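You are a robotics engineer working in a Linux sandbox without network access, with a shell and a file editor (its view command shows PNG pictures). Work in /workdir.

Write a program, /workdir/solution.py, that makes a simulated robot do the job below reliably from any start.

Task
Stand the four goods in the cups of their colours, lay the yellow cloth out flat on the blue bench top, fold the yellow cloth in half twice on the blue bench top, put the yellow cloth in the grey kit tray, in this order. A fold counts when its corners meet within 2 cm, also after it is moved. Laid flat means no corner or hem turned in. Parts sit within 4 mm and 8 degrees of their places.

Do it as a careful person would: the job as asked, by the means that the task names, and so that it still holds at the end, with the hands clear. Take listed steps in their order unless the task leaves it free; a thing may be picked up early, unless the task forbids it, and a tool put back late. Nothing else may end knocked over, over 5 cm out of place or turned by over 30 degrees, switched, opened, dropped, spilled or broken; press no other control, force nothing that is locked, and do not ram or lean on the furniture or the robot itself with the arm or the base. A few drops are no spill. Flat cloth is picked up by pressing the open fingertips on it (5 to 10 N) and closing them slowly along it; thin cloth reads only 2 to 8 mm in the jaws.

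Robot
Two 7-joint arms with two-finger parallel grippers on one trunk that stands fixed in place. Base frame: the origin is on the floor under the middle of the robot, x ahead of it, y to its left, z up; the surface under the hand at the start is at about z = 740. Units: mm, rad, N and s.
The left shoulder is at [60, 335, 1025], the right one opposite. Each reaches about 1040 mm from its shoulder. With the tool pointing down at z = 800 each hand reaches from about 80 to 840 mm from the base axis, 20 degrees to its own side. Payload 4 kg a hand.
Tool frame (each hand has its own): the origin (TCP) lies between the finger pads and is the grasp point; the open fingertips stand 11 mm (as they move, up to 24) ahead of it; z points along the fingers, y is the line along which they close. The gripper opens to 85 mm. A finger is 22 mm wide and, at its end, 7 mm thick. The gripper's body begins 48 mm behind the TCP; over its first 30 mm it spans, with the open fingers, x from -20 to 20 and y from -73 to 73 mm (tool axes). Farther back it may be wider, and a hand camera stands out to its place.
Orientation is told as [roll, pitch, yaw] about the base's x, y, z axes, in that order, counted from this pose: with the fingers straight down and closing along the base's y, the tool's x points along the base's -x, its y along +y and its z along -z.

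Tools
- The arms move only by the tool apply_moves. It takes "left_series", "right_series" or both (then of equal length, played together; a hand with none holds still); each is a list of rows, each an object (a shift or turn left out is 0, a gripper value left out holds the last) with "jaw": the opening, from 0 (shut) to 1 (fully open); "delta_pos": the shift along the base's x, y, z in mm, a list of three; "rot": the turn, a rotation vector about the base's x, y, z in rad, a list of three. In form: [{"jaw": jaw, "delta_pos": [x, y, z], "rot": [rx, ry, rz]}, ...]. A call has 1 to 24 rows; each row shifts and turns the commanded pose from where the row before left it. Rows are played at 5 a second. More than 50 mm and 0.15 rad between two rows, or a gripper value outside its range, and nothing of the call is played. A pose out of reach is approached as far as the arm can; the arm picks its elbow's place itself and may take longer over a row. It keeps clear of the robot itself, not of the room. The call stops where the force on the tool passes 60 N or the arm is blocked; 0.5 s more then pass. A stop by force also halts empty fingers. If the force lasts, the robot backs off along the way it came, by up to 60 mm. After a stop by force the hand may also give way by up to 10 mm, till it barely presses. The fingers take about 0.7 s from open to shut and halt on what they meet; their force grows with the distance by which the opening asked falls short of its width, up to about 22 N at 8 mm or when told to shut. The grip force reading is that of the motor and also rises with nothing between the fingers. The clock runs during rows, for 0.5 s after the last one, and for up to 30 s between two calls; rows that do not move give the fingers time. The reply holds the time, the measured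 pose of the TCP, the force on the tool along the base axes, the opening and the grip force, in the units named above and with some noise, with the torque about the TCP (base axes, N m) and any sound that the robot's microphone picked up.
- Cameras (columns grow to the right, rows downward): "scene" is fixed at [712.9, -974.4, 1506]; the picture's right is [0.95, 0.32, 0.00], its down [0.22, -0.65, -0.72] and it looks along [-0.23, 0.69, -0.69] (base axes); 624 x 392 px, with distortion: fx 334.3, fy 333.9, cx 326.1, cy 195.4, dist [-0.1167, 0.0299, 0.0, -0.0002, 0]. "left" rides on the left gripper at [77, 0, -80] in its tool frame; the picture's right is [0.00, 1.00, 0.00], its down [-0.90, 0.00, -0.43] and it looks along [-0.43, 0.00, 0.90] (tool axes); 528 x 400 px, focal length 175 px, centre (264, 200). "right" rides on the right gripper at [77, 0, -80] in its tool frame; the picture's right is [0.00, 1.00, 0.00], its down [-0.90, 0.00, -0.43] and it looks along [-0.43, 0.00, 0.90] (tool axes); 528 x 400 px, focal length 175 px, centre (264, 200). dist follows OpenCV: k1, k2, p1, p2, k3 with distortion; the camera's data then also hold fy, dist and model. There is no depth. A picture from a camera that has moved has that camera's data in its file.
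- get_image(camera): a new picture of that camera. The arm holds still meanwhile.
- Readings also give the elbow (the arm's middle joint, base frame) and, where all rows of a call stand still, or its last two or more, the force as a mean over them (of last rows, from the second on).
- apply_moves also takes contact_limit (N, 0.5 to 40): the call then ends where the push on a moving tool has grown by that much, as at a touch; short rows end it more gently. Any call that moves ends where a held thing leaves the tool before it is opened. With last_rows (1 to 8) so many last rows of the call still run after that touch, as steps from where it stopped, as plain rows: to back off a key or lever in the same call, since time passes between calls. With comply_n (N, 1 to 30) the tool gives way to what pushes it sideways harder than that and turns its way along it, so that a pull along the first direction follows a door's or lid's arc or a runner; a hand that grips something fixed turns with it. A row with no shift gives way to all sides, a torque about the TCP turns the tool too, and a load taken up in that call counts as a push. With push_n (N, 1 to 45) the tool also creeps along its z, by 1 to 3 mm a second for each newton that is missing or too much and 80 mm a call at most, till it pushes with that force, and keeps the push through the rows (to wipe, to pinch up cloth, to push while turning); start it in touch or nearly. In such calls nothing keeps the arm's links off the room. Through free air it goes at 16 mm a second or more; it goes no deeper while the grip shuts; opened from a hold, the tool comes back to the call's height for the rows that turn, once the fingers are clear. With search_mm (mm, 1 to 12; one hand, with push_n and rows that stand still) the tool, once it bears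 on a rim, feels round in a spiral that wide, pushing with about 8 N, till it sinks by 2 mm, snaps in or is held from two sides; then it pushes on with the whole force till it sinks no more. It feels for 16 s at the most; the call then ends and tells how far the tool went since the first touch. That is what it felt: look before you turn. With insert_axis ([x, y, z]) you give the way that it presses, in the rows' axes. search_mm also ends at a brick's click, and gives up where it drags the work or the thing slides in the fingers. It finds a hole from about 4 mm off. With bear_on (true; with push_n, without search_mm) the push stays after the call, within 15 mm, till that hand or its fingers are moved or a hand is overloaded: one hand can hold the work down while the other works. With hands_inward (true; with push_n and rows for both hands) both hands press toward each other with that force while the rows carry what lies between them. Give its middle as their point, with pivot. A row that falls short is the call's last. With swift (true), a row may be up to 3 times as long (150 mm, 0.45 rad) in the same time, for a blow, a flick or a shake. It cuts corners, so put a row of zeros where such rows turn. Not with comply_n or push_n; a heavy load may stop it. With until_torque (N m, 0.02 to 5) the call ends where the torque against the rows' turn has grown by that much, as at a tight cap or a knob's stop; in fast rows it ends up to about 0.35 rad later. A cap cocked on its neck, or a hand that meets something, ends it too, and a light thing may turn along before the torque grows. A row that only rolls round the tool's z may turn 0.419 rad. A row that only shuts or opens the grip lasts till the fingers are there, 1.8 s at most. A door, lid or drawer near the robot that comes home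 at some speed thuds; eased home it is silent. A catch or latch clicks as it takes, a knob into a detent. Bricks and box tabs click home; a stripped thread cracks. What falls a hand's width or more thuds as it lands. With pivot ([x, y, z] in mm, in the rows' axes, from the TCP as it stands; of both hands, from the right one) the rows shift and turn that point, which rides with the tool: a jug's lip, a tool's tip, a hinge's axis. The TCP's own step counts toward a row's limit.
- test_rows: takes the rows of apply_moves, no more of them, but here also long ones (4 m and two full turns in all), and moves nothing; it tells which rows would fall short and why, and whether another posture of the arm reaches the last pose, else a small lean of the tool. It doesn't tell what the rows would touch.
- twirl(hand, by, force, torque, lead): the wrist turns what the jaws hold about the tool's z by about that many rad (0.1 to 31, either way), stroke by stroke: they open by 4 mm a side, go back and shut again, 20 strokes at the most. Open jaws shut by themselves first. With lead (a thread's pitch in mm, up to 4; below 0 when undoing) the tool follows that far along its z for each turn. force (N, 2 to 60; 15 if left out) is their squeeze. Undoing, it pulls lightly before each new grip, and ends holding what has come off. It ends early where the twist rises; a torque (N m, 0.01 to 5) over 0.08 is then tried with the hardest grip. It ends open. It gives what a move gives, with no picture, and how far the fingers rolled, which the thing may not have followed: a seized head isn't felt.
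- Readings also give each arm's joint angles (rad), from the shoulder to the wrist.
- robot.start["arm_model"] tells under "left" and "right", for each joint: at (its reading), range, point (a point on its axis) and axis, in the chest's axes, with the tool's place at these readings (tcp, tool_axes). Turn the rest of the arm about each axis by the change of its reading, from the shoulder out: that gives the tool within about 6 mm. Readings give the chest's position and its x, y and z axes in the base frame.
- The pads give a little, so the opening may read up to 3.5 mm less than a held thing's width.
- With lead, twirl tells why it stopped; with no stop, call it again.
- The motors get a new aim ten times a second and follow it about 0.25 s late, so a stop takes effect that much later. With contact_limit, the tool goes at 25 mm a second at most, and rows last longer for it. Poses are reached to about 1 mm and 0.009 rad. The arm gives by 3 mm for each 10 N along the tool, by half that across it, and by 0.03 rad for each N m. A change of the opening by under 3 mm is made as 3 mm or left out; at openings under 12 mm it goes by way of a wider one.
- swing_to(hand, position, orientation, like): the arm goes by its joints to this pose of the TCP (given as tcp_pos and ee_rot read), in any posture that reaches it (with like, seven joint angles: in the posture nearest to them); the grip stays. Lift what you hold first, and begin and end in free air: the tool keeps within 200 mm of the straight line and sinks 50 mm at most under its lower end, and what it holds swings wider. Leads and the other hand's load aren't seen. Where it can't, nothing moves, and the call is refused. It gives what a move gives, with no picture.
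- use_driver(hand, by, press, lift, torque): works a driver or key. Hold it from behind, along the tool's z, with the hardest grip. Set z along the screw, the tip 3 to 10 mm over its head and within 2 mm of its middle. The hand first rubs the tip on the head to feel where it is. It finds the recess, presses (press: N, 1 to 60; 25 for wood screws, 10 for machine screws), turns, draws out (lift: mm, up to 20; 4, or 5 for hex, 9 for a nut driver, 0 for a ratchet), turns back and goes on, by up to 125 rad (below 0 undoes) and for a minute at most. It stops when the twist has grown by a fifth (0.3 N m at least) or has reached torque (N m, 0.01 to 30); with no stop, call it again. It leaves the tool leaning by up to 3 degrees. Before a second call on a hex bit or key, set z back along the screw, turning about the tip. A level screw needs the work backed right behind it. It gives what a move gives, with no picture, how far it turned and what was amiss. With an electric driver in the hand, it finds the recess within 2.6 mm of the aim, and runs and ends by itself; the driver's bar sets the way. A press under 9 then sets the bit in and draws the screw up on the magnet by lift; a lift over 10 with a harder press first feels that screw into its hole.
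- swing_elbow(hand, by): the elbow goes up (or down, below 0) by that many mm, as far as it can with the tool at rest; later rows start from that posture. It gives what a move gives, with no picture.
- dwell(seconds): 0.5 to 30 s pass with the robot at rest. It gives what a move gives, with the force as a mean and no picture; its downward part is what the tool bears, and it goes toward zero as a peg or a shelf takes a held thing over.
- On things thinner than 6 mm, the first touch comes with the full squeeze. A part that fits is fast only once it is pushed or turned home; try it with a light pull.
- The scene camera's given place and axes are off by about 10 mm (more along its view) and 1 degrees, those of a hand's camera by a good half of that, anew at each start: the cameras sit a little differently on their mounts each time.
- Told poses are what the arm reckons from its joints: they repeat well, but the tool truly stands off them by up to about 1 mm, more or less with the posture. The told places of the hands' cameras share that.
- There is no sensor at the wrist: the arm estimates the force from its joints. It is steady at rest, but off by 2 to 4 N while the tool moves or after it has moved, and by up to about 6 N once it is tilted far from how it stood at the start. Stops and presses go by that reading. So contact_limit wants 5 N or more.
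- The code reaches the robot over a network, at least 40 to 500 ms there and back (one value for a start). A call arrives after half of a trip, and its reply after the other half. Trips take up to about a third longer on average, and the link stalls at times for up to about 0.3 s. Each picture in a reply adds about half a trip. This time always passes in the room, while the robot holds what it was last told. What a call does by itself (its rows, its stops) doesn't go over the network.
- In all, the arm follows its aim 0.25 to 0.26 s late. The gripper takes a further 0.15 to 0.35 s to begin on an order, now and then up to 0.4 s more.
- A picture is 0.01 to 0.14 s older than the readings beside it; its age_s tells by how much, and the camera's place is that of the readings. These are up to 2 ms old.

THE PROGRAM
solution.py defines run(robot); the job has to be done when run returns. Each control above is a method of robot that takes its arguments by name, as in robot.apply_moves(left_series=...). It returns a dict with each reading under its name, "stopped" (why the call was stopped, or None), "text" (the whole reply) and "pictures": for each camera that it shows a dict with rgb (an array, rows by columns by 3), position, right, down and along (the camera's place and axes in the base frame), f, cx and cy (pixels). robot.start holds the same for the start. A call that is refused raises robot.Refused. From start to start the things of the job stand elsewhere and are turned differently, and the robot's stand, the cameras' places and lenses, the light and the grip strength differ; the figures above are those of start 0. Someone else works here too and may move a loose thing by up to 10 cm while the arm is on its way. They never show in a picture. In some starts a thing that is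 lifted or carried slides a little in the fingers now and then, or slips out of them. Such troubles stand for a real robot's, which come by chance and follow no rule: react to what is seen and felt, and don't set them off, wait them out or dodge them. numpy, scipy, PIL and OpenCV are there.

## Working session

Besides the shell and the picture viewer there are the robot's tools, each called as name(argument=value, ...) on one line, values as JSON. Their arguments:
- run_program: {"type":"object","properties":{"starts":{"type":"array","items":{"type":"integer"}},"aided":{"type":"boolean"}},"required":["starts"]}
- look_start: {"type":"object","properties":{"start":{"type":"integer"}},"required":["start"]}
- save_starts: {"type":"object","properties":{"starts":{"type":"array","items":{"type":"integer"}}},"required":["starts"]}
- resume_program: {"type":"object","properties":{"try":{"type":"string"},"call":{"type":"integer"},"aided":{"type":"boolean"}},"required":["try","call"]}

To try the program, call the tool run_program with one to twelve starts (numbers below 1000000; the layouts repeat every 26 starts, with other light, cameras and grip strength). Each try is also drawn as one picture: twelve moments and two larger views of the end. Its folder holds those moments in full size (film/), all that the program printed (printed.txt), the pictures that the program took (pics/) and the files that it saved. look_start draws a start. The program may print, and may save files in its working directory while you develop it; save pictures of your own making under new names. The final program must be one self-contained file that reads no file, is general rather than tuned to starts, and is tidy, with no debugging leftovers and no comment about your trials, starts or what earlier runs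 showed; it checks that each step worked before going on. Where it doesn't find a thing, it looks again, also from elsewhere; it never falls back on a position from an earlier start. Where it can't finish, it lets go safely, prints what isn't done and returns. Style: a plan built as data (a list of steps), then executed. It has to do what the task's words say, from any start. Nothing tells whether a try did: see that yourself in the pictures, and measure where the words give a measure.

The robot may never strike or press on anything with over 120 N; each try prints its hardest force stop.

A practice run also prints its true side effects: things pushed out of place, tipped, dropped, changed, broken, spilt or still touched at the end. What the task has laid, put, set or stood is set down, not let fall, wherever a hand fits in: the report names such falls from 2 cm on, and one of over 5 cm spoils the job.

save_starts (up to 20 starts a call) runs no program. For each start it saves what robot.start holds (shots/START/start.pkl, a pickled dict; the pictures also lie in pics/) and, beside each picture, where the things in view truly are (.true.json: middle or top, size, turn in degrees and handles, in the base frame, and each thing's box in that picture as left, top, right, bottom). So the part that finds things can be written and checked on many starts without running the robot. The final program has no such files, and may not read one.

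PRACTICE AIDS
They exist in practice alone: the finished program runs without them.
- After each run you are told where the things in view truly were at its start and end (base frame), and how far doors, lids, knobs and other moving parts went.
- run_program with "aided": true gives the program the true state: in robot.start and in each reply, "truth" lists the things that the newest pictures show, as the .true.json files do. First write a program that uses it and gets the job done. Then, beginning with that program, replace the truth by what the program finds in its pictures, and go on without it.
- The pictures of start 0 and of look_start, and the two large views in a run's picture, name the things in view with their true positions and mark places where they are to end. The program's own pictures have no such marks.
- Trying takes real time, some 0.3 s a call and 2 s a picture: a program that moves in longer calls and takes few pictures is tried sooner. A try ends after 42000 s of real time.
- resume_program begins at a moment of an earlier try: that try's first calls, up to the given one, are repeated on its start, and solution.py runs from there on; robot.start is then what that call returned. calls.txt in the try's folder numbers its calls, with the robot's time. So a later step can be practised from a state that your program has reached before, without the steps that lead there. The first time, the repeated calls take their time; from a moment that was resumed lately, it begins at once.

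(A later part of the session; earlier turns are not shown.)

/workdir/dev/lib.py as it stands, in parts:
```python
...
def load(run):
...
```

View /workdir/view/a.png

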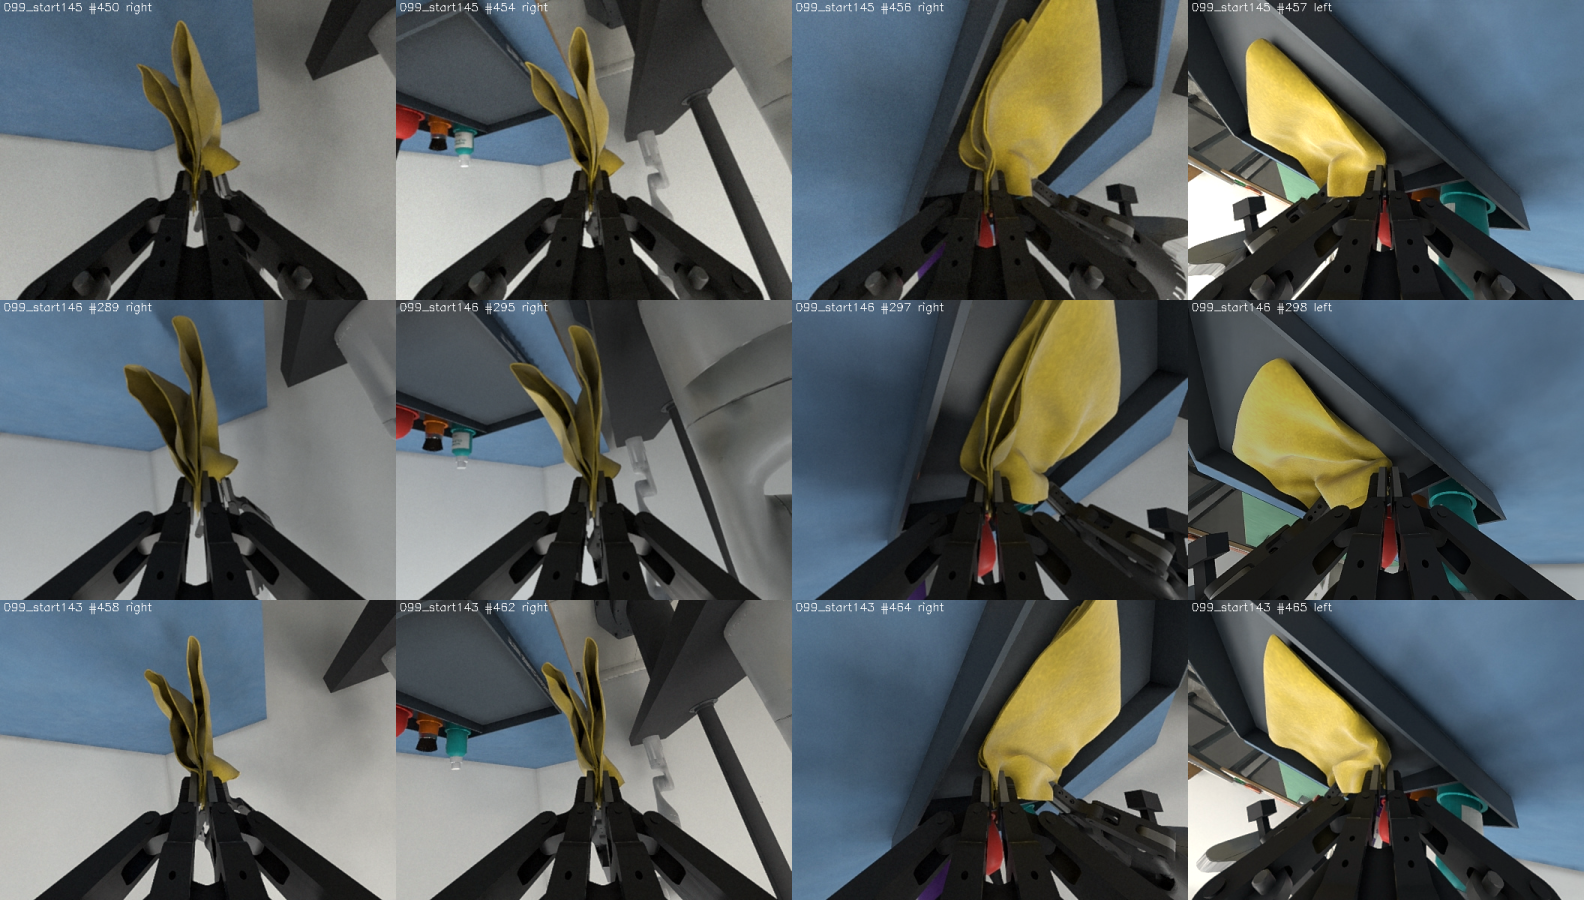

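```bash
cd /workdir && cat src/64_goods_move.py; awk '/Done: lay|## seen/{exit} {print}' runs/099_start153/dbg.txt | cut -c1-210 | head -70
```

```text
# ---------------------------------------------------------------- standing the goods in their cups

class Load:
    """A good in the fingers."""

    def __init__(self, job, placing):
        self.job, self.good, self.grip, self.gripped = job, placing.good, job.pose(CARRIER), placing
        self.slid = 0.0

    def at(self, pose=None):
        return self.gripped.carried(self.grip, pose or self.job.pose(CARRIER))

    @property
    def held(self):
        return self.job.arms.opening(CARRIER) > girth(self.good)

    def locate(self, view):
        """Find from a picture how the good has slid in the fingers, down and along the pads.
        Returns by how much it has sunk, and whether it still sits well."""
        placing, here = self.at(), self.job.pose(CARRIER)
        sight = sight_of(self.job, view, self.good.colour)
        if not sight or sight.misfit(placing) < 0.06:
            return 0.0, True
        sideways = unit(np.cross(here.rot[:, 1], UP))
        options = []
        for down, aside in itertools.product(np.arange(0.0, np.clip(placing.foot[2] - BENCH_Z, 1, 60), 2.0), np.arange(-18.0, 19, 6)):
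            moved = placing._replace(foot=placing.foot - down * UP + aside * sideways)
            options.append((sight.misfit(moved) + 0.0015 * down + 0.008 * abs(aside), down, aside, moved))
        misfit, down, aside, moved = min(options, key=lambda option: option[0])
        debug("slide", down, aside, sight.misfit(placing), misfit, here.jaw)
        if down <= 6 and not aside:
            return 0.0, misfit < 0.3
        self.gripped = moved.carried(here, self.grip)
        self.slid += down
        return down, misfit < 0.3 and self.slid < 20 and not aside

    def check(self):
        """Look at the good in the fingers, and raise the hand by as much as it has sunk. Returns the picture."""
        job = self.job
        view = job.look(CARRIER)
        if not self.held:
            raise Trouble("it slipped out of the fingers")
        sunk, sits_well = self.locate(view)
        if sunk:
            job.go({CARRIER: Pose(job.arms.pos(CARRIER) + sunk * UP), "step": 13})
        if not sits_well:
            raise Trouble("it slid in the fingers")
        return view

    def lower(self, floor):
        """Lower the good until it bears on something. Returns how far above the floor it then seems to be."""
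        def gap():
            return self.at().cloud()[:, 2].min() - floor

        for _ in range(3):
            before = gap()
            touched = self.job.arms.move({CARRIER: Pose(self.job.arms.pos(CARRIER) - UP * (before + 6 + self.slid)), "step": 5},
                                         contact_limit=6.0)
            if not self.held:
                raise Trouble("it slipped out of the fingers")
            if gap() < 3 or not touched or before - gap() < 1.5:
                break
        return gap()


def take(job, transfer):
    """Close in on the good, checking its place on the way, and grip it. Returns None if it was not there."""
    placing, pick = transfer.placing, transfer.pick
    good = placing.good
    stations = [above(pick), pick]
    if placing.upright and pick.rot[2, 0] > 0.1:
        # Pitched like this, the camera would look straight down on the good's head and miss its body.
        rot = tool(yaw_of(pick.rot))
        stations.insert(0, drawn_in(CARRIER, above(Pose(pick.pos + 25 * rot[:, 0], rot, pick.jaw))))
    view = job.look_from(CARRIER, stations[0])
    for index in range(len(stations)):
        view = job.look(CARRIER) if index else view
        seen = refit_good(sight_of(job, view, good.colour), placing)
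        debug("seen", seen and seen.foot, bare_share(view, placing))
        if seen and norm(seen.middle - placing.middle) < 7 and seen.axis @ placing.axis > 0.99:
            if abs(unit(view.eye - placing.middle) @ placing.axis) < 0.96:
                stations = [station._replace(pos=station.pos + seen.middle - placing.middle) for station in stations]
                placing = seen
        elif seen or bare_share(view, placing) > 0.25:
            job.go(job.rise(CARRIER))
            find_goods(job, [good.colour], [view])
            return None
        goal = stations[min(index + 1, len(stations) - 1)]
        if norm(goal.pos - job.arms.pos(CARRIER)) > 1.2:
            job.go({CARRIER: Pose(at(goal.pos, max(job.arms.pos(CARRIER)[2], goal.pos[2])), goal.rot)},
                   {CARRIER: goal, "step": 25}, {})
    job.go({CARRIER: Pose(jaw=2 * girth(good) + 6)}, {CARRIER: Pose(jaw=0.0), "rows": 3})
    here = job.pose(CARRIER)
    closing = here.rot[:, 1]
    load = Load(job, Placing(good, placing.foot - closing * (closing @ (placing.foot - here.pos)),
                             unit(placing.axis - closing * (closing @ placing.axis))))
    if not load.held:
        raise Trouble("the fingers missed it")
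    return load


def carry(job, load, path):
    """Take the load through the poses of a path. Where it would push the tray if it slid down, it is checked
    at short intervals. Returns the last picture."""
    points, slid = job.obstacles(load.good.colour)[:, :2], load.slid
    risky = [np.linalg.norm(points[:, None] - load.at(pose).cloud()[::5, :2], axis=2).min() < 7 for pose in path]
    part = []
    for index, pose in enumerate(path, 1):
        part.append({CARRIER: pose._replace(pos=pose.pos + (load.slid - slid) * UP)})
        if index == len(path) or risky[index] and len(part) > 1:
            job.go(*part, {})
            view, part = load.check(), []
    return view


def put_down(job, load, transfer):
    """Carry the load to where the transfer ends and set it down there."""
    view = carry(job, load, carry_path(job, load.at(), transfer))
    if not transfer.into_cup:
        load.lower(BENCH_Z)
        return
    if not see_tray(job, view, load.at()):
        raise Trouble("the cups are not where they were")
    here = job.pose(CARRIER)
    rot = turn(np.cross(load.at().axis, UP)) @ here.rot
    shift = in_cup(job, load.good.colour).point(34.0) - load.at(Pose(here.pos, rot)).foot
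    legs = [{CARRIER: Pose(here.pos + at(shift, max(shift[2], 0.0)), rot), "step": 13}]
    carry(job, load, job.arms.trace(legs)[CARRIER][1:])
    gap = load.lower(TRAY_FLOOR_Z)
    debug("gap", gap, job.arms.force(CARRIER))
    if 7 < gap < 30:
        job.arms.move({CARRIER: Pose(), "rows": 3}, push_n=6.0, search_mm=5.0, insert_axis=[0.0, 0.0, -1.0])
        gap = load.at().foot[2] - TRAY_FLOOR_Z
        debug("searched", gap)
    if gap > 15:
        raise Trouble("it does not go into its cup")


def set_aside(job, load):
    """Set a good that is still in the fingers down on the nearest bare place, on the bench or in the tray's bay."""
    load.locate(job.look(CARRIER))
    here, cloud = job.pose(CARRIER), load.at().cloud()
    points = np.concatenate([job.obstacles(load.good.colour), job.heap])
    high = here.pos + UP * max(TRAY_RIM_Z + 12 - cloud[:, 2].min(), 0.0)
    shifts = np.stack(np.meshgrid(*[np.arange(-150.0, 151, 10)] * 2, [0.0]), -1).reshape(-1, 3)

    def is_free(shift):
        low = here._replace(pos=here.pos + shift - UP * (cloud[:, 2].min() - TRAY_FLOOR_Z), jaw=wide(load.good))
        return (np.linalg.norm(points[:, None, :2] - (cloud[::5] + shift)[:, :2], axis=2).min() > 16
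                and job.bench.margins(cloud + shift).min() > 35 and pose_merit(job, low, points) >= 0
                and all(hand_gap(here._replace(pos=high + share * shift), points) > 1 for share in (0.25, 0.5, 0.75)))

    shift = next(filter(is_free, sorted(shifts, key=norm)), np.zeros(3))
    debug("aside", shift)
    if shift.any():
        job.go({CARRIER: Pose(high), "step": 13}, {CARRIER: Pose(high + shift), "step": 13}, {})
    load.lower(TRAY_FLOOR_Z if job.tray.distance(load.at().middle) < 0 else BENCH_Z)


def let_go(job, opening):
    """Open the fingers, gently at first, and lift the hand away."""
    job.go({CARRIER: Pose(jaw=min(job.arms.opening(CARRIER) + 12, opening)), "rows": 3}, {CARRIER: Pose(jaw=opening), "rows": 2})
    job.go({**job.rise(CARRIER), "step": 30})


def free_carrier(job):
    """Set down a good that is still in the fingers, aside or else where it is, and lift the hand away."""
    load, job.load = job.load, None
    for set_down in (set_aside, lambda *_: load.lower(BENCH_Z)):
        with contextlib.suppress(Trouble):
            if load and load.held:
                set_down(job, load)
            break
    with contextlib.suppress(Trouble):
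        let_go(job, wide(load.good) if load else min(job.arms.opening(CARRIER) + 12, JAW_MAX))
    job.unwind()


def move_good(job, transfer):
    """Carry out a transfer; after a mishap, free the hand and look where things are."""
    good = transfer.placing.good
    try:
        job.load = take(job, transfer)
        if job.load:
            debug("held", job.load.at().foot, job.load.grip.jaw)
            put_down(job, job.load, transfer)
            job.goods[good.colour], job.load = job.load.at(), None
            let_go(job, transfer.put.jaw)
            view = job.look(CARRIER)
            if not transfer.into_cup:
                find_goods(job, [good.colour], [view])
                return
            job.seated.add(good.colour)
            if not shows_seated(job, view, good.colour):
                job.upset.add(good.colour)
                check_cups(job)
    except Trouble as trouble:
        note(f"The {good.name} needs another try: {trouble}.")
        free_carrier(job)
        job.views.clear()
        job.upset.add(good.colour)
        check_cups(job)


def stand_goods(job):
    """Stand every good in its cup, shortest first where the others leave room for it."""
    job.go({"left": job.resting("left")})
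    find_goods(job, set(GOODS) - job.seated, job.views[-8:])
    fruitless = 0
    for _ in range(14):
        transfers = []
        waiting = [colour for colour in GOODS if colour not in job.lost | job.seated]
        # A good that lies about may be in the others' way, so it comes first.
        for colour in sorted(waiting, key=lambda colour: job.goods[colour].upright):
            transfers.append(plan_transfer(job, job.goods[colour]))
            if transfers[-1].merit > -80:
                break
        transfer = max(transfers, key=lambda option: option.merit, default=None)
        if transfer and transfer.merit > -145:
            debug("plan", transfer.placing.good.colour, transfer.placing.foot, transfer.placing.axis, transfer.into_cup, transfer.merit, transfer.pick.pos, transfer.pick.rot[:, 2], yaw_of(transfer.pick.rot), yaw_of(transfer.put.rot))
            move_good(job, transfer)
        else:
            check_cups(job)
            fruitless += 1
            if len(job.seated) == len(GOODS):
                return
            if fruitless > 2:
                break
    raise Trouble("not in its cup: " + ", ".join(GOODS[colour].name for colour in GOODS if colour not in job.seated))
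1 t2.0 mv6  l[449, 323, 1015] w85.1 F[-2, 0, 3] e350 r[478, -278, 1000] w85.1 F[1, 0, 0] e-398 
2 get_image {'camera': 'left'}
3 get_image {'camera': 'right'}
4 t3.3 mv1  l[449, 322, 975] w85.1 F[-1, 1, 2] e353 r[486, -284, 960] w85.1 F[-2, 0, 2] e-410 
5 t5.2 swing_elbow {'hand': 'right', 'by': 200.0} r[486, -285, 960] w85.1 F[-1, 0, 0] e-345  right hand out of reach, approached as far as the arm can: row 1
6 t6.4 mv3  l[449, 322, 894] w85.1 F[-1, 1, 2] e358 r[502, -299, 880] w85.1 F[0, 0, 0] e-352 
7 get_image {'camera': 'left'}
8 get_image {'camera': 'right'}
9 t9.7 mv11  l[450, 322, 895] w85.1 F[-1, 0, 1] e316 r[530, -303, 881] w85.1 F[0, 0, 1] e-316 
10 get_image {'camera': 'left'}
11 get_image {'camera': 'right'}
12 t13.2 mv12  l[449, 323, 895] w85.1 F[0, 1, 0] e286 r[510, -288, 879] w85.1 F[0, -1, 1] e-238 
13 get_image {'camera': 'left'}
14 get_image {'camera': 'right'}
## Done: find the bench and the tray.
15 t18.9 mv14  l[400, 340, 1080] w85.1 F[-2, 1, 1] e333 
    plan orange [448.55   2.71 740.  ] [0. 0. 1.] True 3.91 [448.55   2.71 790.  ] [ 0.  0. -1.] -2.13 -1.30
16 t22.4 mv10  r[449, 3, 896] w46.4 F[0, 0, 0] e-133 
17 get_image {'camera': 'right'}
    seen None 0.03
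18 t24.7 mv7  r[448, 2, 790] w46.4 F[0, 0, 1] e-102 
19 get_image {'camera': 'right'}
    seen [446.73   0.14 740.  ] 0.01
20 t26.2 mv3  r[447, 0, 790] w46.4 F[-1, 0, 0] e-105 
21 t28.6 mv4  r[447, 0, 790] w23.2 F[0, 0, 0] e-101 
    held [447.19  -0.15 740.  ] 23.20
    carry 784.00 [367.12 -80.11] [ 444.32 -287.02] 11.72
22 t33.6 mv21  r[399, -165, 835] w23.2 F[-1, 0, 0] e-220 
23 get_image {'camera': 'right'}
    slide 4.00 0.00 0.10 0.07 23.20
24 t35.3 mv3  r[408, -189, 834] w23.2 F[-1, 1, 0] e-234 
25 get_image {'camera': 'right'}
    slide 6.00 0.00 0.14 0.08 23.20
26 t38.1 mv9  r[444, -287, 835] w23.2 F[-1, 0, 0] e-301 
27 get_image {'camera': 'right'}
    slide 6.00 0.00 0.10 0.03 23.20
    tray [ 415.54 -293.92   -0.  ] [ 415.29 -294.12    0.  ]
28 t39.8 mv3  r[466, -281, 834] w23.2 F[-1, 0, -1] e-293 
29 get_image {'camera': 'right'}
    slide 6.00 0.00 0.11 0.04 23.20
30 t41.4 mv3  r[488, -274, 834] w23.2 F[0, 1, -1] e-290 
31 get_image {'camera': 'right'}
    slide 0.00 -6.00 0.14 0.06 23.20
## The keyboard brush needs another try: it slid in the fingers.
32 get_image {'camera': 'right'}
    aside [-30.   0.   0.]
33 t43.6 mv5  r[459, -274, 835] w23.2 F[0, -1, 0] e-293 
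34 t46.4 mv10 {'contact_limit': 6.0} r[459, -274, 794] w23.2 F[-1, 0, 1] e-290 stopped in row 10 (right hand): the force on the tool changed by as much as was asked; the commanded pose now lies on the row's lin
35 t48.9 mv5  r[458, -274, 794] w46.1 F[-1, 1, 0] e-290 
36 t50.5 mv4  r[458, -274, 898] w46.1 F[2, 0, 0] e-304 
37 t53.0 mv9  r[460, -260, 894] w85.1 F[-1, 1, 2] e-319 
38 get_image {'camera': 'right'}
    tray [ 414.87 -294.08   -0.  ] [ 415.54 -293.92   -0.  ]
    check set()
39 t55.4 mv7  r[442, -268, 890] w85.1 F[-1, 0, 1] e-339 
40 get_image {'camera': 'right'}
41 t58.7 mv12  r[449, -260, 891] w85.1 F[-2, 0, 0] e-298 
42 get_image {'camera': 'right'}
43 t62.0 mv12  r[459, -262, 890] w85.1 F[-1, 1, 1] e-260 
44 get_image {'camera': 'right'}
    examined [ 458.06 -272.1   742.95] [0.01 0.02 1.  ]
    plan orange [ 458.27 -271.63  744.  ] [0. 0. 1.] True 3.91 [ 458.27 -271.63  794.  ] [ 0.  0. -1.] -3.09 -1.30
45 t65.5 mv8  r[458, -272, 897] w46.1 F[-1, 0, 1] e-246 
46 get_image {'camera': 'right'}
    seen [ 457.68 -271.78  744.  ] 0.00
47 t67.8 mv7  r[457, -272, 794] w46.1 F[-1, 1, 0] e-229 
48 get_image {'camera': 'right'}
    seen [ 459.29 -272.08  744.  ] 0.00
49 t69.3 mv3  r[459, -272, 794] w46.1 F[-1, 0, 0] e-232 
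50 t71.3 mv4  r[459, -272, 794] w23.9 F[-1, 0, 0] e-232 
```

```bash
cd /workdir && awk '/Done: lay|## seen/{exit} /plan purple/{p=1} p{print}' runs/099_start153/dbg.txt | grep -v "get_image\|tray \[" | sed -E 's/; the commanded.*//; s/\(right hand\)//' | cut -c1-175 | head -80; cat src/62_goods_plan.py
```

```text
    plan purple [517.45  19.53 740.  ] [0. 0. 1.] True 5.60 [517.45  19.53 794.  ] [ 0.  0. -1.] -0.79 -1.54
65 t91.6 mv9  r[517, 20, 895] w51.7 F[0, -1, 0] e-182 
    seen None 0.00
67 t93.9 mv7  r[518, 20, 794] w51.7 F[-1, -1, 1] e-157 
    seen [518.12  20.15 740.  ] 0.03
69 t96.2 mv4  r[518, 20, 794] w30.4 F[-1, 0, 2] e-157 
    held [517.53  19.56 740.  ] 30.40
    carry 784.00 [ 677.64 -180.33] [ 601.32 -372.54] 11.73
70 t101.2 mv21  r[654, -151, 838] w28.4 F[-1, 0, 2] e-242 
71 t105.9 mv20  r[601, -373, 838] w28.4 F[0, 0, 1] e-361 
    slide 42.00 -12.00 1.05 0.23 28.40
73 t107.8 mv4  r[601, -373, 880] w0.0 F[-1, -1, 0] e-360 stopped in row 4 : the held thing left the tool
## The swab tube needs another try: stopped in row 4 : the held thing left the tool
74 t110.5 mv5  r[601, -373, 880] w50.8 F[-1, -1, 0] e-360 
75 t111.3 mv1  r[601, -372, 896] w50.8 F[-1, 1, 0] e-360 
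76 t114.2 mv11  r[460, -260, 895] w84.8 F[-2, -1, 1] e-350 
    check {'orange'}
78 t116.4 mv6  l[400, 340, 1080] w85.1 F[-1, 0, 1] e333 r[342, -280, 1019] w84.8 F[0, -1, 0] e-335 
80 t118.9 mv8  l[400, 340, 1080] w85.1 F[-1, 0, 2] e333 r[592, -279, 1020] w84.8 F[-1, 0, -1] e-354 
82 t121.7 mv9  l[400, 340, 1080] w85.1 F[-1, 1, 2] e332 r[338, -65, 1020] w84.8 F[0, 0, 0] e-308 
    plan teal [ 599.66 -186.45  740.  ] [0. 0. 1.] True 3.20 [ 599.66 -186.45  806.  ] [ 0.  0. -1.] -1.18 -1.20
84 t126.1 mv13  r[600, -186, 895] w56.9 F[-1, -1, 1] e-289 
    seen [ 598.54 -185.99  740.  ] 0.00
86 t128.2 mv6  r[598, -186, 806] w56.9 F[-1, 0, 0] e-284 
    seen [ 598.86 -185.6   740.  ] 0.01
88 t130.5 mv4  r[598, -186, 806] w32.0 F[-1, 0, 1] e-284 
    held [ 598.34 -185.82  740.  ] 32.00
    carry 784.00 [ 598.34 -185.82] [ 595.39 -185.5 ] 13.44
89 t132.6 mv7  r[595, -186, 850] w32.0 F[-1, 0, -1] e-284 
91 t134.1 mv3  r[574, -194, 850] w32.0 F[0, 0, 0] e-289 
93 t135.6 mv3  r[554, -203, 851] w32.0 F[-1, 0, 0] e-295 
95 t137.1 mv3  r[531, -211, 851] w32.0 F[-1, 0, 0] e-301 
97 t138.4 mv2  r[521, -215, 851] w32.0 F[-1, 0, -1] e-303 
99 t141.5 mv10 {'contact_limit': 6.0} r[521, -215, 810] w32.0 F[-2, 0, 1] e-299 stopped in row 10 : the force on the tool changed by as much as was asked
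    gap -0.11 [-1.6 -0.3  0.6]
100 t143.5 mv5  r[521, -215, 810] w41.9 F[-1, 0, 0] e-299 
101 t144.8 mv3  r[521, -215, 898] w41.9 F[-1, 0, -1] e-310 
    plan red [463.63 -66.99 740.  ] [0. 0. 1.] True 0.76 [463.63 -66.99 790.  ] [-0.31  0.36 -0.88] -0.86 -2.21
103 t147.8 mv7  r[447, -47, 892] w64.8 F[0, -1, -1] e-239 
    seen [462.97 -68.18 740.  ] 0.03
105 t149.5 mv4  r[463, -68, 896] w64.8 F[-1, 1, 2] e-337 
106 t151.2 swing_elbow {'hand': 'right', 'by': 200.0} r[463, -69, 896] w64.8 F[0, 1, 0] e-274  right hand out of reach, approached as far as the arm can: row 1
107 t152.3 mv2  r[463, -69, 896] w64.8 F[0, 1, 0] e-274 
    seen [463.65 -68.45 740.  ] 0.00
109 t154.7 mv7  r[463, -68, 790] w64.8 F[0, 0, 1] e-262 
    seen [463.93 -68.11 740.  ] 0.02
111 t157.0 mv4  r[463, -68, 790] w41.2 F[0, 0, 1] e-263 
    held [463.13 -68.05 740.  ] 41.20
    carry 784.00 [ 423.22 -187.97] [ 456.43 -270.47] 10.29
112 t160.1 mv12  r[435, -152, 834] w41.2 F[0, 1, -2] e-308 
114 t161.6 mv3  r[427, -176, 834] w41.2 F[0, -1, 0] e-351 
116 t163.2 mv1  r[423, -187, 834] w41.2 F[0, -1, -1] e-375 
117 t164.6 swing_elbow {'hand': 'right', 'by': 200.0} r[423, -187, 834] w41.2 F[-1, 0, -2] e-340  right hand out of reach, approached as far as the arm can: row 1
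118 t165.7 mv2  r[428, -199, 834] w41.2 F[-1, 0, -2] e-346 
120 t168.0 mv7  r[456, -270, 834] w41.2 F[0, 0, -2] e-373 
122 t169.6 mv3  r[476, -283, 835] w41.2 F[-1, -1, -1] e-375 
124 t171.1 mv3  r[494, -298, 834] w41.2 F[0, -1, 0] e-380 
126 t172.6 mv3  r[512, -312, 834] w41.2 F[-1, -1, -1] e-383 
    slide 0.00 0.00 0.06 0.06 41.20
128 t173.9 mv2  r[522, -318, 835] w41.2 F[-1, 0, -1] e-385 
    slide 0.00 0.00 0.07 0.07 41.20
130 t177.1 mv10 {'contact_limit': 6.0} r[522, -318, 794] w41.2 F[-1, 0, 0] e-402 stopped in row 10 : the force on the tool changed by as much as was asked
    gap -0.24 [-0.6  0.3  0.1]
131 t179.2 mv5  r[522, -318, 794] w49.7 F[0, 0, -1] e-402 
132 t180.6 mv4  r[521, -318, 899] w49.7 F[-1, -2, -2] e-362 
    plan purple [ 791.59 -145.82  740.  ] [0. 0. 1.] True -104.50 [ 791.59 -145.82  794.  ] [ 0.35 -0.54 -0.76] -1.00 1.35
134 t183.7 mv9  r[702, -205, 903] w49.7 F[-3, -1, 0] e-149 
135 t185.5 swing_elbow {'hand': 'right', 'by': 200.0} r[702, -204, 903] w49.7 F[-1, -2, 0] e-208  right hand out of reach, approached as far as the arm can: row 1
136 t187.6 mv6  r[754, -169, 912] w49.7 F[-13, -4, 0] e-128 stopped in row 6 : the arm was blocked (hand on something outside)
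## The swab tube needs another try: stopped in row 6 : the arm was blocked (hand on something outside)
137 t190.3 mv5  r[750, -172, 910] w59.6 F[-15, -6, 0] e-128 
138 t191.1 mv1  r[750, -172, 910] w59.6 F[-15, -6, -1] e-128 
139 t192.0 mv1  r[750, -163, 950] w59.6 F[-20, -2, -6] e-130 
140 t195.5 swing_to {'hand': 'right', 'position': [421.8, -182.0, 1094.9], 'orientation': [0.002, 0.0, 0.0], 'like': [-0.243, 0.279, -0.84, 1.471, 0.206, 1.482, 2.546]} r[422,
141 t197.8 mv8  r[460, -261, 894] w85.1 F[-1, 1, 0] e-384 
    check {'orange', 'teal', 'red'}
143 t200.0 mv6  l[400, 340, 1080] w85.1 F[-1, 0, 0] e333 r[343, -280, 1020] w85.1 F[-2, 0, 0] e-335 
145 t202.3 mv6  l[400, 340, 1080] w85.1 F[-1, 0, 1] e333 r[549, -279, 1019] w85.1 F[-1, 0, 0] e-392 
146 t203.4 swing_elbow {'hand': 'right', 'by': 200.0} r[550, -279, 1020] w85.1 F[-2, 0, 1] e-376  right hand out of reach, approached as far as the arm can: row 1
147 t204.5 mv2  l[400, 340, 1080] w85.1 F[-1, 1, 1] e332 r[591, -278, 1020] w85.1 F[-1, 0, 0] e-375 
# ---------------------------------------------------------------- planning how to move a good

# A way to move a good: the hand's pose where it takes it and where it lets go, and whether that is the cup.
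Transfer = namedtuple("Transfer", "placing pick put into_cup merit")


def wide(good):
    return 2 * girth(good) + 24


def ajar(good):
    return 2 * girth(good) + 9


def grip_height(good, pitch):
    """The lowest grip that keeps the fingertips above the cup's rim and the palm clear of the good's top."""
    for height in np.arange(good.grip[0], good.grip[1] + 1, 2.0):
        pose = Pose(UP * height, tool(0.0, pitch), 2 * girth(good))
        if hand_corners(pose)[:, 2].min() > 24 and hand_gap(pose, standing(good, [0, 0], 0.0).cloud(), slice(5)) > 4:
            return height
    return None


def pose_merit(job, pose, points, heap=()):
    """How safe and easy a pose is, along with the straight way up from it; 0 is the least to accept."""
    points = points[np.linalg.norm(points[:, :2] - pose.pos[:2], axis=1) < 230]
    high = pose._replace(pos=pose.pos + 90 * UP)
    merit = min(14.0, ease(CARRIER, pose.pos, pose.rot), ease(CARRIER, high.pos, high.rot))
    if merit >= 0:
        merit = min(merit, job.wall_gap(pose) - 15, hand_gap(pose, heap) + 4)
    for lift in (0, 25, 55):
        if merit >= 0:
            merit = min(merit, hand_gap(pose._replace(pos=pose.pos + lift * UP), points) - 2.5)
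    return merit


def best_yaw(job, pose, pivot, points, heap=()):
    """The pose turned about the upright line through pivot to its best yaw, as (merit, pose)."""
    spins = [turn(UP * (facing(CARRIER, pivot[:2], twist) - yaw_of(pose.rot))) for twist in np.arange(0.25, 5.2, 0.2)]
    poses = [Pose(pivot + spin @ (pose.pos - pivot), spin @ pose.rot, pose.jaw) for spin in spins]
    merits = [pose_merit(job, pose, points, heap) for pose in poses]
    best = max(range(len(poses)), key=lambda k: merits[k] - 0.05 * abs(k - 6) - 50 * (merits[k] < 0))
    return merits[best], poses[best]


def free_spot(job, good, near):
    """A bare place on the bench, within easy reach, to put a good on for a new grip."""
    bench = job.bench
    grid = np.stack(np.meshgrid(np.arange(max(bench.near + 90, 380), min(bench.far - 130, 660), 20.0),
                                np.arange(bench.right + 70, 80, 20.0)), -1).reshape(-1, 2)
    taken = np.concatenate([job.obstacles(good.colour), job.heap])[::3, :2]
    room = np.minimum(np.linalg.norm(grid[:, None] - taken, axis=2).min(1), job.tray.distance(grid))
    return grid[np.argmax(np.minimum(room, 90) - 0.08 * np.linalg.norm(grid - near, axis=1))]


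def upright_transfers(job, placing, spot, points):
    """Ways to take a standing good to its cup or, where that fails, to the spot."""
    good = placing.good
    for pitch in (0.0, 0.3, -0.3, 0.5, -0.5, 0.7, -0.7, 0.9, -0.9):
        height = grip_height(good, pitch)
        if height is None:
            continue
        hand = Pose(placing.point(height), tool(0.0, pitch), wide(good))
        pick_merit, pick = best_yaw(job, hand, hand.pos, points, job.heap)
        cost = 5 * abs(pitch) + 0.6 * (height - good.grip[0])
        for target, into_cup in ((in_cup(job, good.colour), True), (standing(good, spot), False)):
            hand = hand._replace(pos=target.point(height), jaw=ajar(good) if into_cup else wide(good))
            merit, put = best_yaw(job, hand, hand.pos, points, () if into_cup else job.heap)
            merit = min(0.4 * pick_merit, merit)
            yield Transfer(placing, pick, put, into_cup, merit - cost - 30 * (not into_cup) - 100 * (merit < 0))
            if merit >= 0 or pick_merit < 0:
                break


def fallen_transfers(job, placing, spot, points, roll):
    """Ways to stand a fallen good up on the spot or, where the hand cannot lean enough, to lay it there,
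    with the hand rolled about the good's axis by so much."""
    good, slope = placing.good, np.arcsin(placing.axis[2])
    floor = TRAY_FLOOR_Z if job.tray.distance(placing.middle) < 0 else BENCH_Z
    upward = unit(UP - placing.axis * placing.axis[2])
    for lean, way, opening in itertools.product((0.8, 0.55, 1.0, 0.3, 0.0, -0.4, -0.7), (1, -1), (wide(good), ajar(good) + 3)):
        rot = turn(roll * placing.axis) @ tool(heading(placing.axis) + (np.pi if way < 0 else 0.0), way * lean)
        corners = hand_corners(Pose(np.zeros(3), rot, 2 * girth(good)))
        start = placing.point(min(good.body[-1][0] - 12, 40.0))
        picks = [Pose(start - rot[:, 2] * ((corners @ upward).min() + dip) / (rot[:, 2] @ upward), rot, opening)
                 for dip in (13.0, 10.0, 7.5, 5.0)]
        picks = [(pose_merit(job, pick, points, job.heap) + 1.5, pick) for pick in picks
                 if pick.pos[2] + corners[:, 2].min() > floor + 2]
        if not picks:
            continue
        pick_merit, pick = next((entry for entry in picks if entry[0] >= 0), picks[-1])
        stands = lean + slope > 0.5
        swing = turn(unit(np.cross(placing.axis, UP)) * (stands * np.pi / 2 - slope))
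        rest = Placing(good, at(spot, BENCH_Z + girth(good) * (not stands)), swing @ placing.axis)
        hand = Pose(rest.foot + swing @ (pick.pos - placing.foot), swing @ rot, wide(good))
        merit, put = best_yaw(job, hand, rest.middle, points, job.heap) if pick_merit >= 0 else (pick_merit, hand)
        merit = min(merit, pick_merit, 4.0)
        cost = 30 + 20 * (not stands) + 5 * abs(lean + slope - 0.8) + (wide(good) - opening) / 4 + 10 * abs(roll)
        yield Transfer(placing, pick, put, False, merit - cost - 100 * (merit < 0))


def plan_transfer(job, placing):
    spot, points = free_spot(job, placing.good, placing.foot[:2]), job.obstacles(placing.good.colour)
    options = [Transfer(placing, None, None, False, -np.inf)]
    if placing.upright:
        options += upright_transfers(job, placing, spot, points)
    else:
        for roll in (0.0, 0.2, -0.2, 0.4, -0.4, 0.6, -0.6):
            options += fallen_transfers(job, placing, spot, points, roll)
            if max(option.merit for option in options) > -80:
                break
    return max(options, key=lambda option: option.merit)


def segment_gaps(start, end, points):
    """Level distances from each of the points to each of the segments from start to end."""
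    start, end = np.broadcast_arrays(np.atleast_2d(start), np.atleast_2d(end))
    way, offsets = (end - start)[:, None], points[:, :2] - start[:, None]
    share = np.clip((offsets * way).sum(2) / ((way ** 2).sum(2) + 1e-9), 0, 1)
    return np.linalg.norm(offsets - share[..., None] * way, axis=2)


def route(job, start, gates, points, room):
    """The short level way from start by one bend to one of the gates that leaves most room to the points,
    as (bend, gate)."""
    bends = np.stack(np.meshgrid(*[np.arange(-400.0, 401, 40)] * 2), -1).reshape(-1, 2) + start
    bends = bends[(job.bench.margins(bends).min(1) > min(job.bench.margins(start).min() - 1, 70))]
    wanted = np.minimum(room, np.linalg.norm(points[:, :2] - start, axis=1) - 1)
    options = []
    for gate in gates:
        gaps = np.minimum(segment_gaps(start, bends, points), segment_gaps(bends, gate, points))
        cost = (np.linalg.norm(bends - start, axis=1) + np.linalg.norm(bends - gate, axis=1)
                + 30 * np.max(wanted - gaps, axis=1, initial=0.0))
        options.append((cost.min(), bends[cost.argmin()], gate))
    return min(options, key=lambda option: option[0])[1:]


def carry_path(job, held, transfer):
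    """Poses, row by row, that carry the held good slowly and as low as what lies on its way allows, so that
    it stays upright if it slips. They end beside its cup, from where the camera sees that, or over its spot."""
    here, put = job.pose(CARRIER), transfer.put
    points = np.concatenate([job.obstacles(held.good.colour), job.heap])
    start, goal = held.middle[:2], held.carried(here, put)
    sides = sorted((transfer.into_cup * side * put.rot[:, 1] for side in (-80, 80)),
                   key=lambda side: -ease(CARRIER, put.pos + side + 45 * UP, put.rot))
    gates = [(goal.middle + side)[:2] for side in sides[:1 + (ease(CARRIER, put.pos + sides[1] + 45 * UP, put.rot) > -6)]]
    for foot_z in BENCH_Z + np.array([44.0, 70, 100, 135]):
        bend, gate = route(job, start, gates, points[points[:, 2] > foot_z - 10][::3], girth(held.good) + 32)
        first = here.pos + UP * max(foot_z - held.cloud()[:, 2].min(), 0.0)
        last = put.pos + UP * (foot_z - goal.cloud()[:, 2].min())
        first[2] = max(first[2], last[2])
        legs = [Pose(first), Pose(at(bend + here.pos[:2] - start, first[2]), put.rot if norm(bend - start) > norm(gate - bend) else None),
                Pose(last + at(gate - goal.middle[:2], 0.0), put.rot), Pose(last)]
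        legs = [{CARRIER: pose, "step": 13} for pose in legs]
        gap = 99.0
        for pose in job.arms.trace(legs)[CARRIER]:
            if norm((pose.pos - here.pos)[:2]) > 8 and norm((pose.pos - last)[:2]) > 8:
                near = points[np.linalg.norm(points[:, :2] - pose.pos[:2], axis=1) < 190]
                load = held.carried(here, pose).cloud()[::2]
                pose = pose._replace(jaw=here.jaw)
                gap = min(gap, hand_gap(pose, near), job.wall_gap(pose),
                          np.linalg.norm(near[::2, None] - load, axis=2).min(initial=99.0) - 1)
        debug("carry", foot_z, bend, gate, gap)
        if gap > 7:
            break
    return job.arms.trace(legs[:-1])[CARRIER][1:]
```

```bash
cd /workdir && awk '/Done: lay|## seen/{exit} /^143 t/{p=1} p{print}' runs/099_start153/dbg.txt | grep -E "plan|stopped|seen|examined|held|slide|carry|##" | grep -v "^## The" | sed -E 's/; the commanded.*//; s/\(right hand\)//' | cut -c1-175 | head -50; python3 - <<'E'
import pickle,numpy as np
L=pickle.load(open('/workdir/runs/099_start153/log.pkl','rb'))
last=None
for i,e in enumerate(L[:260]):
    for t in e[1].get('truth') or []:
        if 'tube' in str(t.get('name','')):
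            c=np.round(t['centre'])
            if last is None or np.abs(c-last).max()>4: print(i,c,{k:v for k,v in t.items() if k in('size','tilt_deg','yaw_deg')}); last=c
E
cat src/60_goods.py; sed -n 1,75p src/45_goods_seen.py
```

```text
    plan purple [ 790.98 -144.71  740.  ] [0. 0. 1.] True -104.38 [ 790.98 -144.71  794.  ] [ 0.35 -0.54 -0.76] -1.00 1.35
    seen [ 783.22 -144.26  740.  ] 0.00
    plan purple [ 783.21 -144.26  740.  ] [0. 0. 1.] True -102.15 [ 783.21 -144.26  794.  ] [ 0.21 -0.21 -0.96] -0.79 -4.34
154 t214.4 mv7  r[756, -134, 905] w50.0 F[-13, -4, 1] e-159 stopped in row 4 : the arm was blocked (hand on something outside)
    plan purple [ 792.97 -145.41  740.  ] [0. 0. 1.] True -103.73 [ 792.97 -145.41  794.  ] [ 0.05  0.64 -0.76] 1.49 1.35
170 t245.1 mv19  r[733, -118, 936] w51.1 F[-6, -3, 4] e-313 stopped in row 18 : the arm was blocked (hand on something outside)
    plan purple [ 790.18 -144.42  740.  ] [0. 0. 1.] True -104.12 [ 790.18 -144.42  794.  ] [ 0.35 -0.54 -0.76] -0.99 1.35
    seen [ 783.6  -144.47  740.  ] 0.00
187 t279.9 mv7  r[756, -134, 906] w45.5 F[-34, -12, -5] e-140 stopped in row 2 : the arm was blocked (hand on something outside)
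    plan purple [ 792.36 -144.89  740.  ] [0. 0. 1.] True -103.55 [ 792.36 -144.89  794.  ] [ 0.05  0.64 -0.76] 1.49 1.35
203 t312.6 mv19  r[733, -119, 937] w51.1 F[-4, -2, 6] e-315 stopped in row 18 : the arm was blocked (hand on something outside)
    plan purple [ 791.32 -144.53  740.  ] [0. 0. 1.] True -104.53 [ 791.32 -144.53  794.  ] [ 0.35 -0.54 -0.76] -1.00 1.35
    seen [ 783.56 -144.42  740.  ] 0.00
    plan purple [ 783.55 -144.42  740.  ] [0. 0. 1.] True -102.26 [ 783.55 -144.42  794.  ] [ 0.21 -0.21 -0.96] -0.79 -4.34
221 t348.7 mv7  r[757, -136, 905] w49.7 F[-14, -4, 5] e-158 stopped in row 4 : the arm was blocked (hand on something outside)
    plan purple [ 791.82 -145.33  740.  ] [0. 0. 1.] True -104.64 [ 791.82 -145.33  794.  ] [ 0.35 -0.54 -0.76] -1.00 1.35
236 t374.7 mv13  r[756, -135, 905] w49.7 F[-14, -4, 1] e-143 stopped in row 13 : the arm was blocked (hand on something outside)
## goods failed not in its cup: swab tube
## Done: stand the four goods in their cups.
0 [518.  19. 786.] {'size': [29.0, 29.0, 92.0]}
70 [ 651. -140.  787.] {'size': [29.0, 29.0, 92.0]}
71 [ 598. -362.  787.] {'size': [29.0, 29.0, 92.0]}
73 [ 591. -302.  776.] {'size': [29.0, 29.0, 92.0]}
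74 [ 771. -114.  754.] {'size': [29.0, 29.0, 92.0]}
# ---------------------------------------------------------------- keeping track of the tray and the goods

CARRIER = "right"


def in_cup(job, colour):
    return standing(GOODS[colour], job.tray.cup(colour), TRAY_FLOOR_Z)


def set_tray(job, tray):
    """Note where the tray is, along with the goods that stand in it."""
    job.tray = tray
    job.goods.update({colour: in_cup(job, colour) for colour in job.seated})


def see_tray(job, view, held=None):
    """Update the tray's place from a picture. Returns whether the cups were where they were expected."""
    placings = [in_cup(job, colour) for colour in job.seated] + ([held] if held else [])
    hidden = sum(silhouette(view, p._replace(foot=p.foot + UP * max(CUP_RIM_Z - p.foot[2], 0))) for p in placings)
    tray = refit_tray(view, job.tray, hidden)
    debug("tray", tray, job.tray)
    if tray:
        set_tray(job, tray)
    return bool(tray)


def find_tray(job):
    """Look at the tray from above and follow it if it has been shifted."""
    for z, twist in ((1000.0, 0.3), (930.0, 1.5), (1060.0, 0.9), (950.0, 2.8), (900.0, 0.3)):
        middle = job.tray.point(CUP_ROW / 2, 0)
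        view = job.look_from(CARRIER, viewpoint(CARRIER, middle, z, facing(CARRIER, middle, twist), 0.1))
        if see_tray(job, view):
            return
        set_tray(job, match_tray(view, job.tray) or job.tray)
        if see_tray(job, view):
            return
    raise Trouble("the tray was not found again")


def sight_of(job, view, colour):
    return Sight(view, GOODS[colour], job.bench, job.tray)


def shows_seated(job, view, colour):
    """Whether a picture from the side shows the good upright in its cup: by its body above the rim or,
    where little of that shows, by its colour filling the cup's mouth."""
    sight, cup = sight_of(job, view, colour), job.tray.cup(colour)
    if len(sight.pixels) >= 40:
        return sight.left_out(in_cup(job, colour), 2) < 0.1
    mouth = cup + CUPS[colour][1] * (0.25 * unit(view.eye[:2] - cup) + np.r_[0.15 * circle(6), 0.35 * circle(12)])
    return sample(view.mask(colour), view.project(at(mouth, CUP_RIM_Z))).mean() > 0.8


def examine(job, colour, place):
    """Look at a good from several sides to tell how it stands or lies."""
    sights = []
    poses = [viewpoint(CARRIER, place, TRAVEL_Z + 15, facing(CARRIER, place, twist)) for twist in (0.2, 1.4, 2.6, 3.8, 4.9)]
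    for pose in [pose for pose in poses if job.wall_gap(pose) > 15]:
        sights += filter(None, [sight_of(job, job.look_from(CARRIER, pose), colour)])
        placing = locate_good(sights) if len(sights) >= 3 else None
        if placing:
            debug("examined", placing.foot, placing.axis)
            floor = TRAY_FLOOR_Z if job.tray.distance(placing.foot) < 0 else BENCH_Z
            return standing(placing.good, placing.middle, floor) if placing.upright and placing.foot[2] < floor + 8 else placing
    return None


def find_goods(job, colours, views):
    """Note where these goods are: from the given pictures if they show them standing, else by searching
    the bench and examining what shows their colour. A good that may have fallen is always examined, since
    it can look upright from its foot's side."""
    job.lost |= set(colours)
    tours = itertools.chain(bench_tour(job), bench_tour(job, 900.0))
    patience = {colour: 2 for colour in colours}
    while views:
        for colour in job.lost & set(colours):
            sights = sorted(filter(None, (sight_of(job, view, colour) for view in views)), key=lambda s: -s.sure.sum())
            placing = next(filter(None, (spot_standing(sight, job.tray) for sight in sights[:2])), None)
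            if sights and patience[colour] and (colour in job.upset or not placing):
                patience[colour] -= 1
                placing = examine(job, colour, sights[0].place())
            if placing:
                job.goods[colour] = placing
                job.lost.remove(colour)
                job.upset.discard(colour)
        views = list(itertools.islice(tours, 1)) if job.lost & set(colours) else []


def check_cups(job):
    """Look at the row of cups from the side, note which goods stand in them, and find the others."""
    yaws = job.tray.yaw + np.array([-0.5, -0.15, 0.3, np.pi - 0.5, np.pi, np.pi + 0.5])
    poses = [Pose(at(job.tray.point(CUP_ROW, 0) - 70 * along(yaw), TRAVEL_Z + 20), tool(yaw), JAW_MAX) for yaw in yaws]
    seated = set()
    for pose in [pose for pose in poses if ease(CARRIER, pose.pos, pose.rot) > 0 and job.wall_gap(pose) > 15][:3]:
        view = job.look_from(CARRIER, pose)
        if not see_tray(job, view):
            find_tray(job)
        seated |= {colour for colour in GOODS if shows_seated(job, view, colour)}
        debug("check", seated)
        if job.seated <= seated:
            break
    job.seated = seated
    job.lost -= seated
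    job.upset -= seated
    set_tray(job, job.tray)
    find_goods(job, set(GOODS) - seated, job.views[-3:])
# ---------------------------------------------------------------- finding the goods

# Turned shapes as (height, radius): the coloured body, then the head above it, which is light (1) or
# dark (-1). grip: least and greatest height of the TCP above the foot.
Good = namedtuple("Good", "name colour body head tone grip")
GOODS = {good.colour: good for good in (
    Good("keyboard brush", "orange", [(0, 10.2), (2, 11.2), (42, 11.2)], [(42, 11.0), (52, 11.0), (74, 12.0)], -1, (50, 54)),
    Good("swab tube", "purple", [(0, 13.0), (2, 13.5), (78, 13.5)], [(78, 14.5), (92, 14.5)], 1, (54, 62)),
    Good("spray bottle", "teal", [(0, 14.5), (2, 16.6), (68, 16.6), (75, 14.2), (80, 10.5)],
         [(80, 10.0), (93, 10.0), (94, 7.0), (109, 7.0)], 1, (62, 70)),
    Good("air blower", "red", [(0, 16.0), (8, 19.4), (20, 20.4), (40, 20.4), (52, 18.0), (60, 14.5), (66, 7.4)],
         [(66, 6.0), (112, 1.6)], -1, (48, 70)))}


class Placing(namedtuple("Placing", "good foot axis")):
    """A good in space: the middle of its foot and the direction from there to its top."""

    @property
    def upright(self):
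        return self.axis[2] > 0.95

    @property
    def middle(self):
        return self.point(self.good.body[-1][0] / 2)

    def point(self, height):
        return self.foot + np.multiply.outer(height, self.axis)

    def surface(self, profile, count=28):
        heights, radii = np.array(profile, float).T
        first = unit(np.cross(self.axis, UP if abs(self.axis[2]) < 0.7 else [1.0, 0.0, 0.0]))
        ring = circle(count) @ np.array([first, np.cross(self.axis, first)])
        return (self.point(heights)[:, None] + radii[:, None, None] * ring).reshape(-1, 3)

    def cloud(self):
        """Points all over the good."""
        heights, radii = np.array(self.good.body + self.good.head, float).T
        levels = np.linspace(0, heights[-1], int(heights[-1] / 8) + 2)
        return self.surface(list(zip(levels, np.interp(levels, heights, radii))), 12)

    def carried(self, before, after):
        """Where the good is once the hand that holds it has gone from one pose to another."""
        change = after.rot @ before.rot.T
        return Placing(self.good, after.pos + change @ (self.foot - before.pos), change @ self.axis)


def girth(good):
    return max(radius for _, radius in good.body)


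def standing(good, xy, floor=BENCH_Z):
    return Placing(good, at(xy, floor), UP)


def leaning(good, middle, yaw, slope):
    axis = at(along(yaw) * np.cos(slope), np.sin(slope))
    return Placing(good, middle - axis * good.body[-1][0] / 2, axis)


def hull_distance(corners, points):
    """Signed distance in pixels from points to the convex hull of corners, below 0 inside it."""
    hull = corners[cv2.convexHull(corners.astype(np.float32), returnPoints=False)[:, 0]]
    sides = np.roll(hull, -1, 0) - hull
    normals = np.stack([sides[:, 1], -sides[:, 0]], 1) / (np.linalg.norm(sides, axis=1, keepdims=True) + 1e-9)
    return (points @ normals.T - (normals * hull).sum(1)).max(1)


def silhouette(view, placing):
    shape = view.fill(placing.surface(placing.good.body))
    for part in zip(placing.good.head, placing.good.head[1:]):
        shape |= view.fill(placing.surface(part))
    return shape


def bare_share(view, placing):
```

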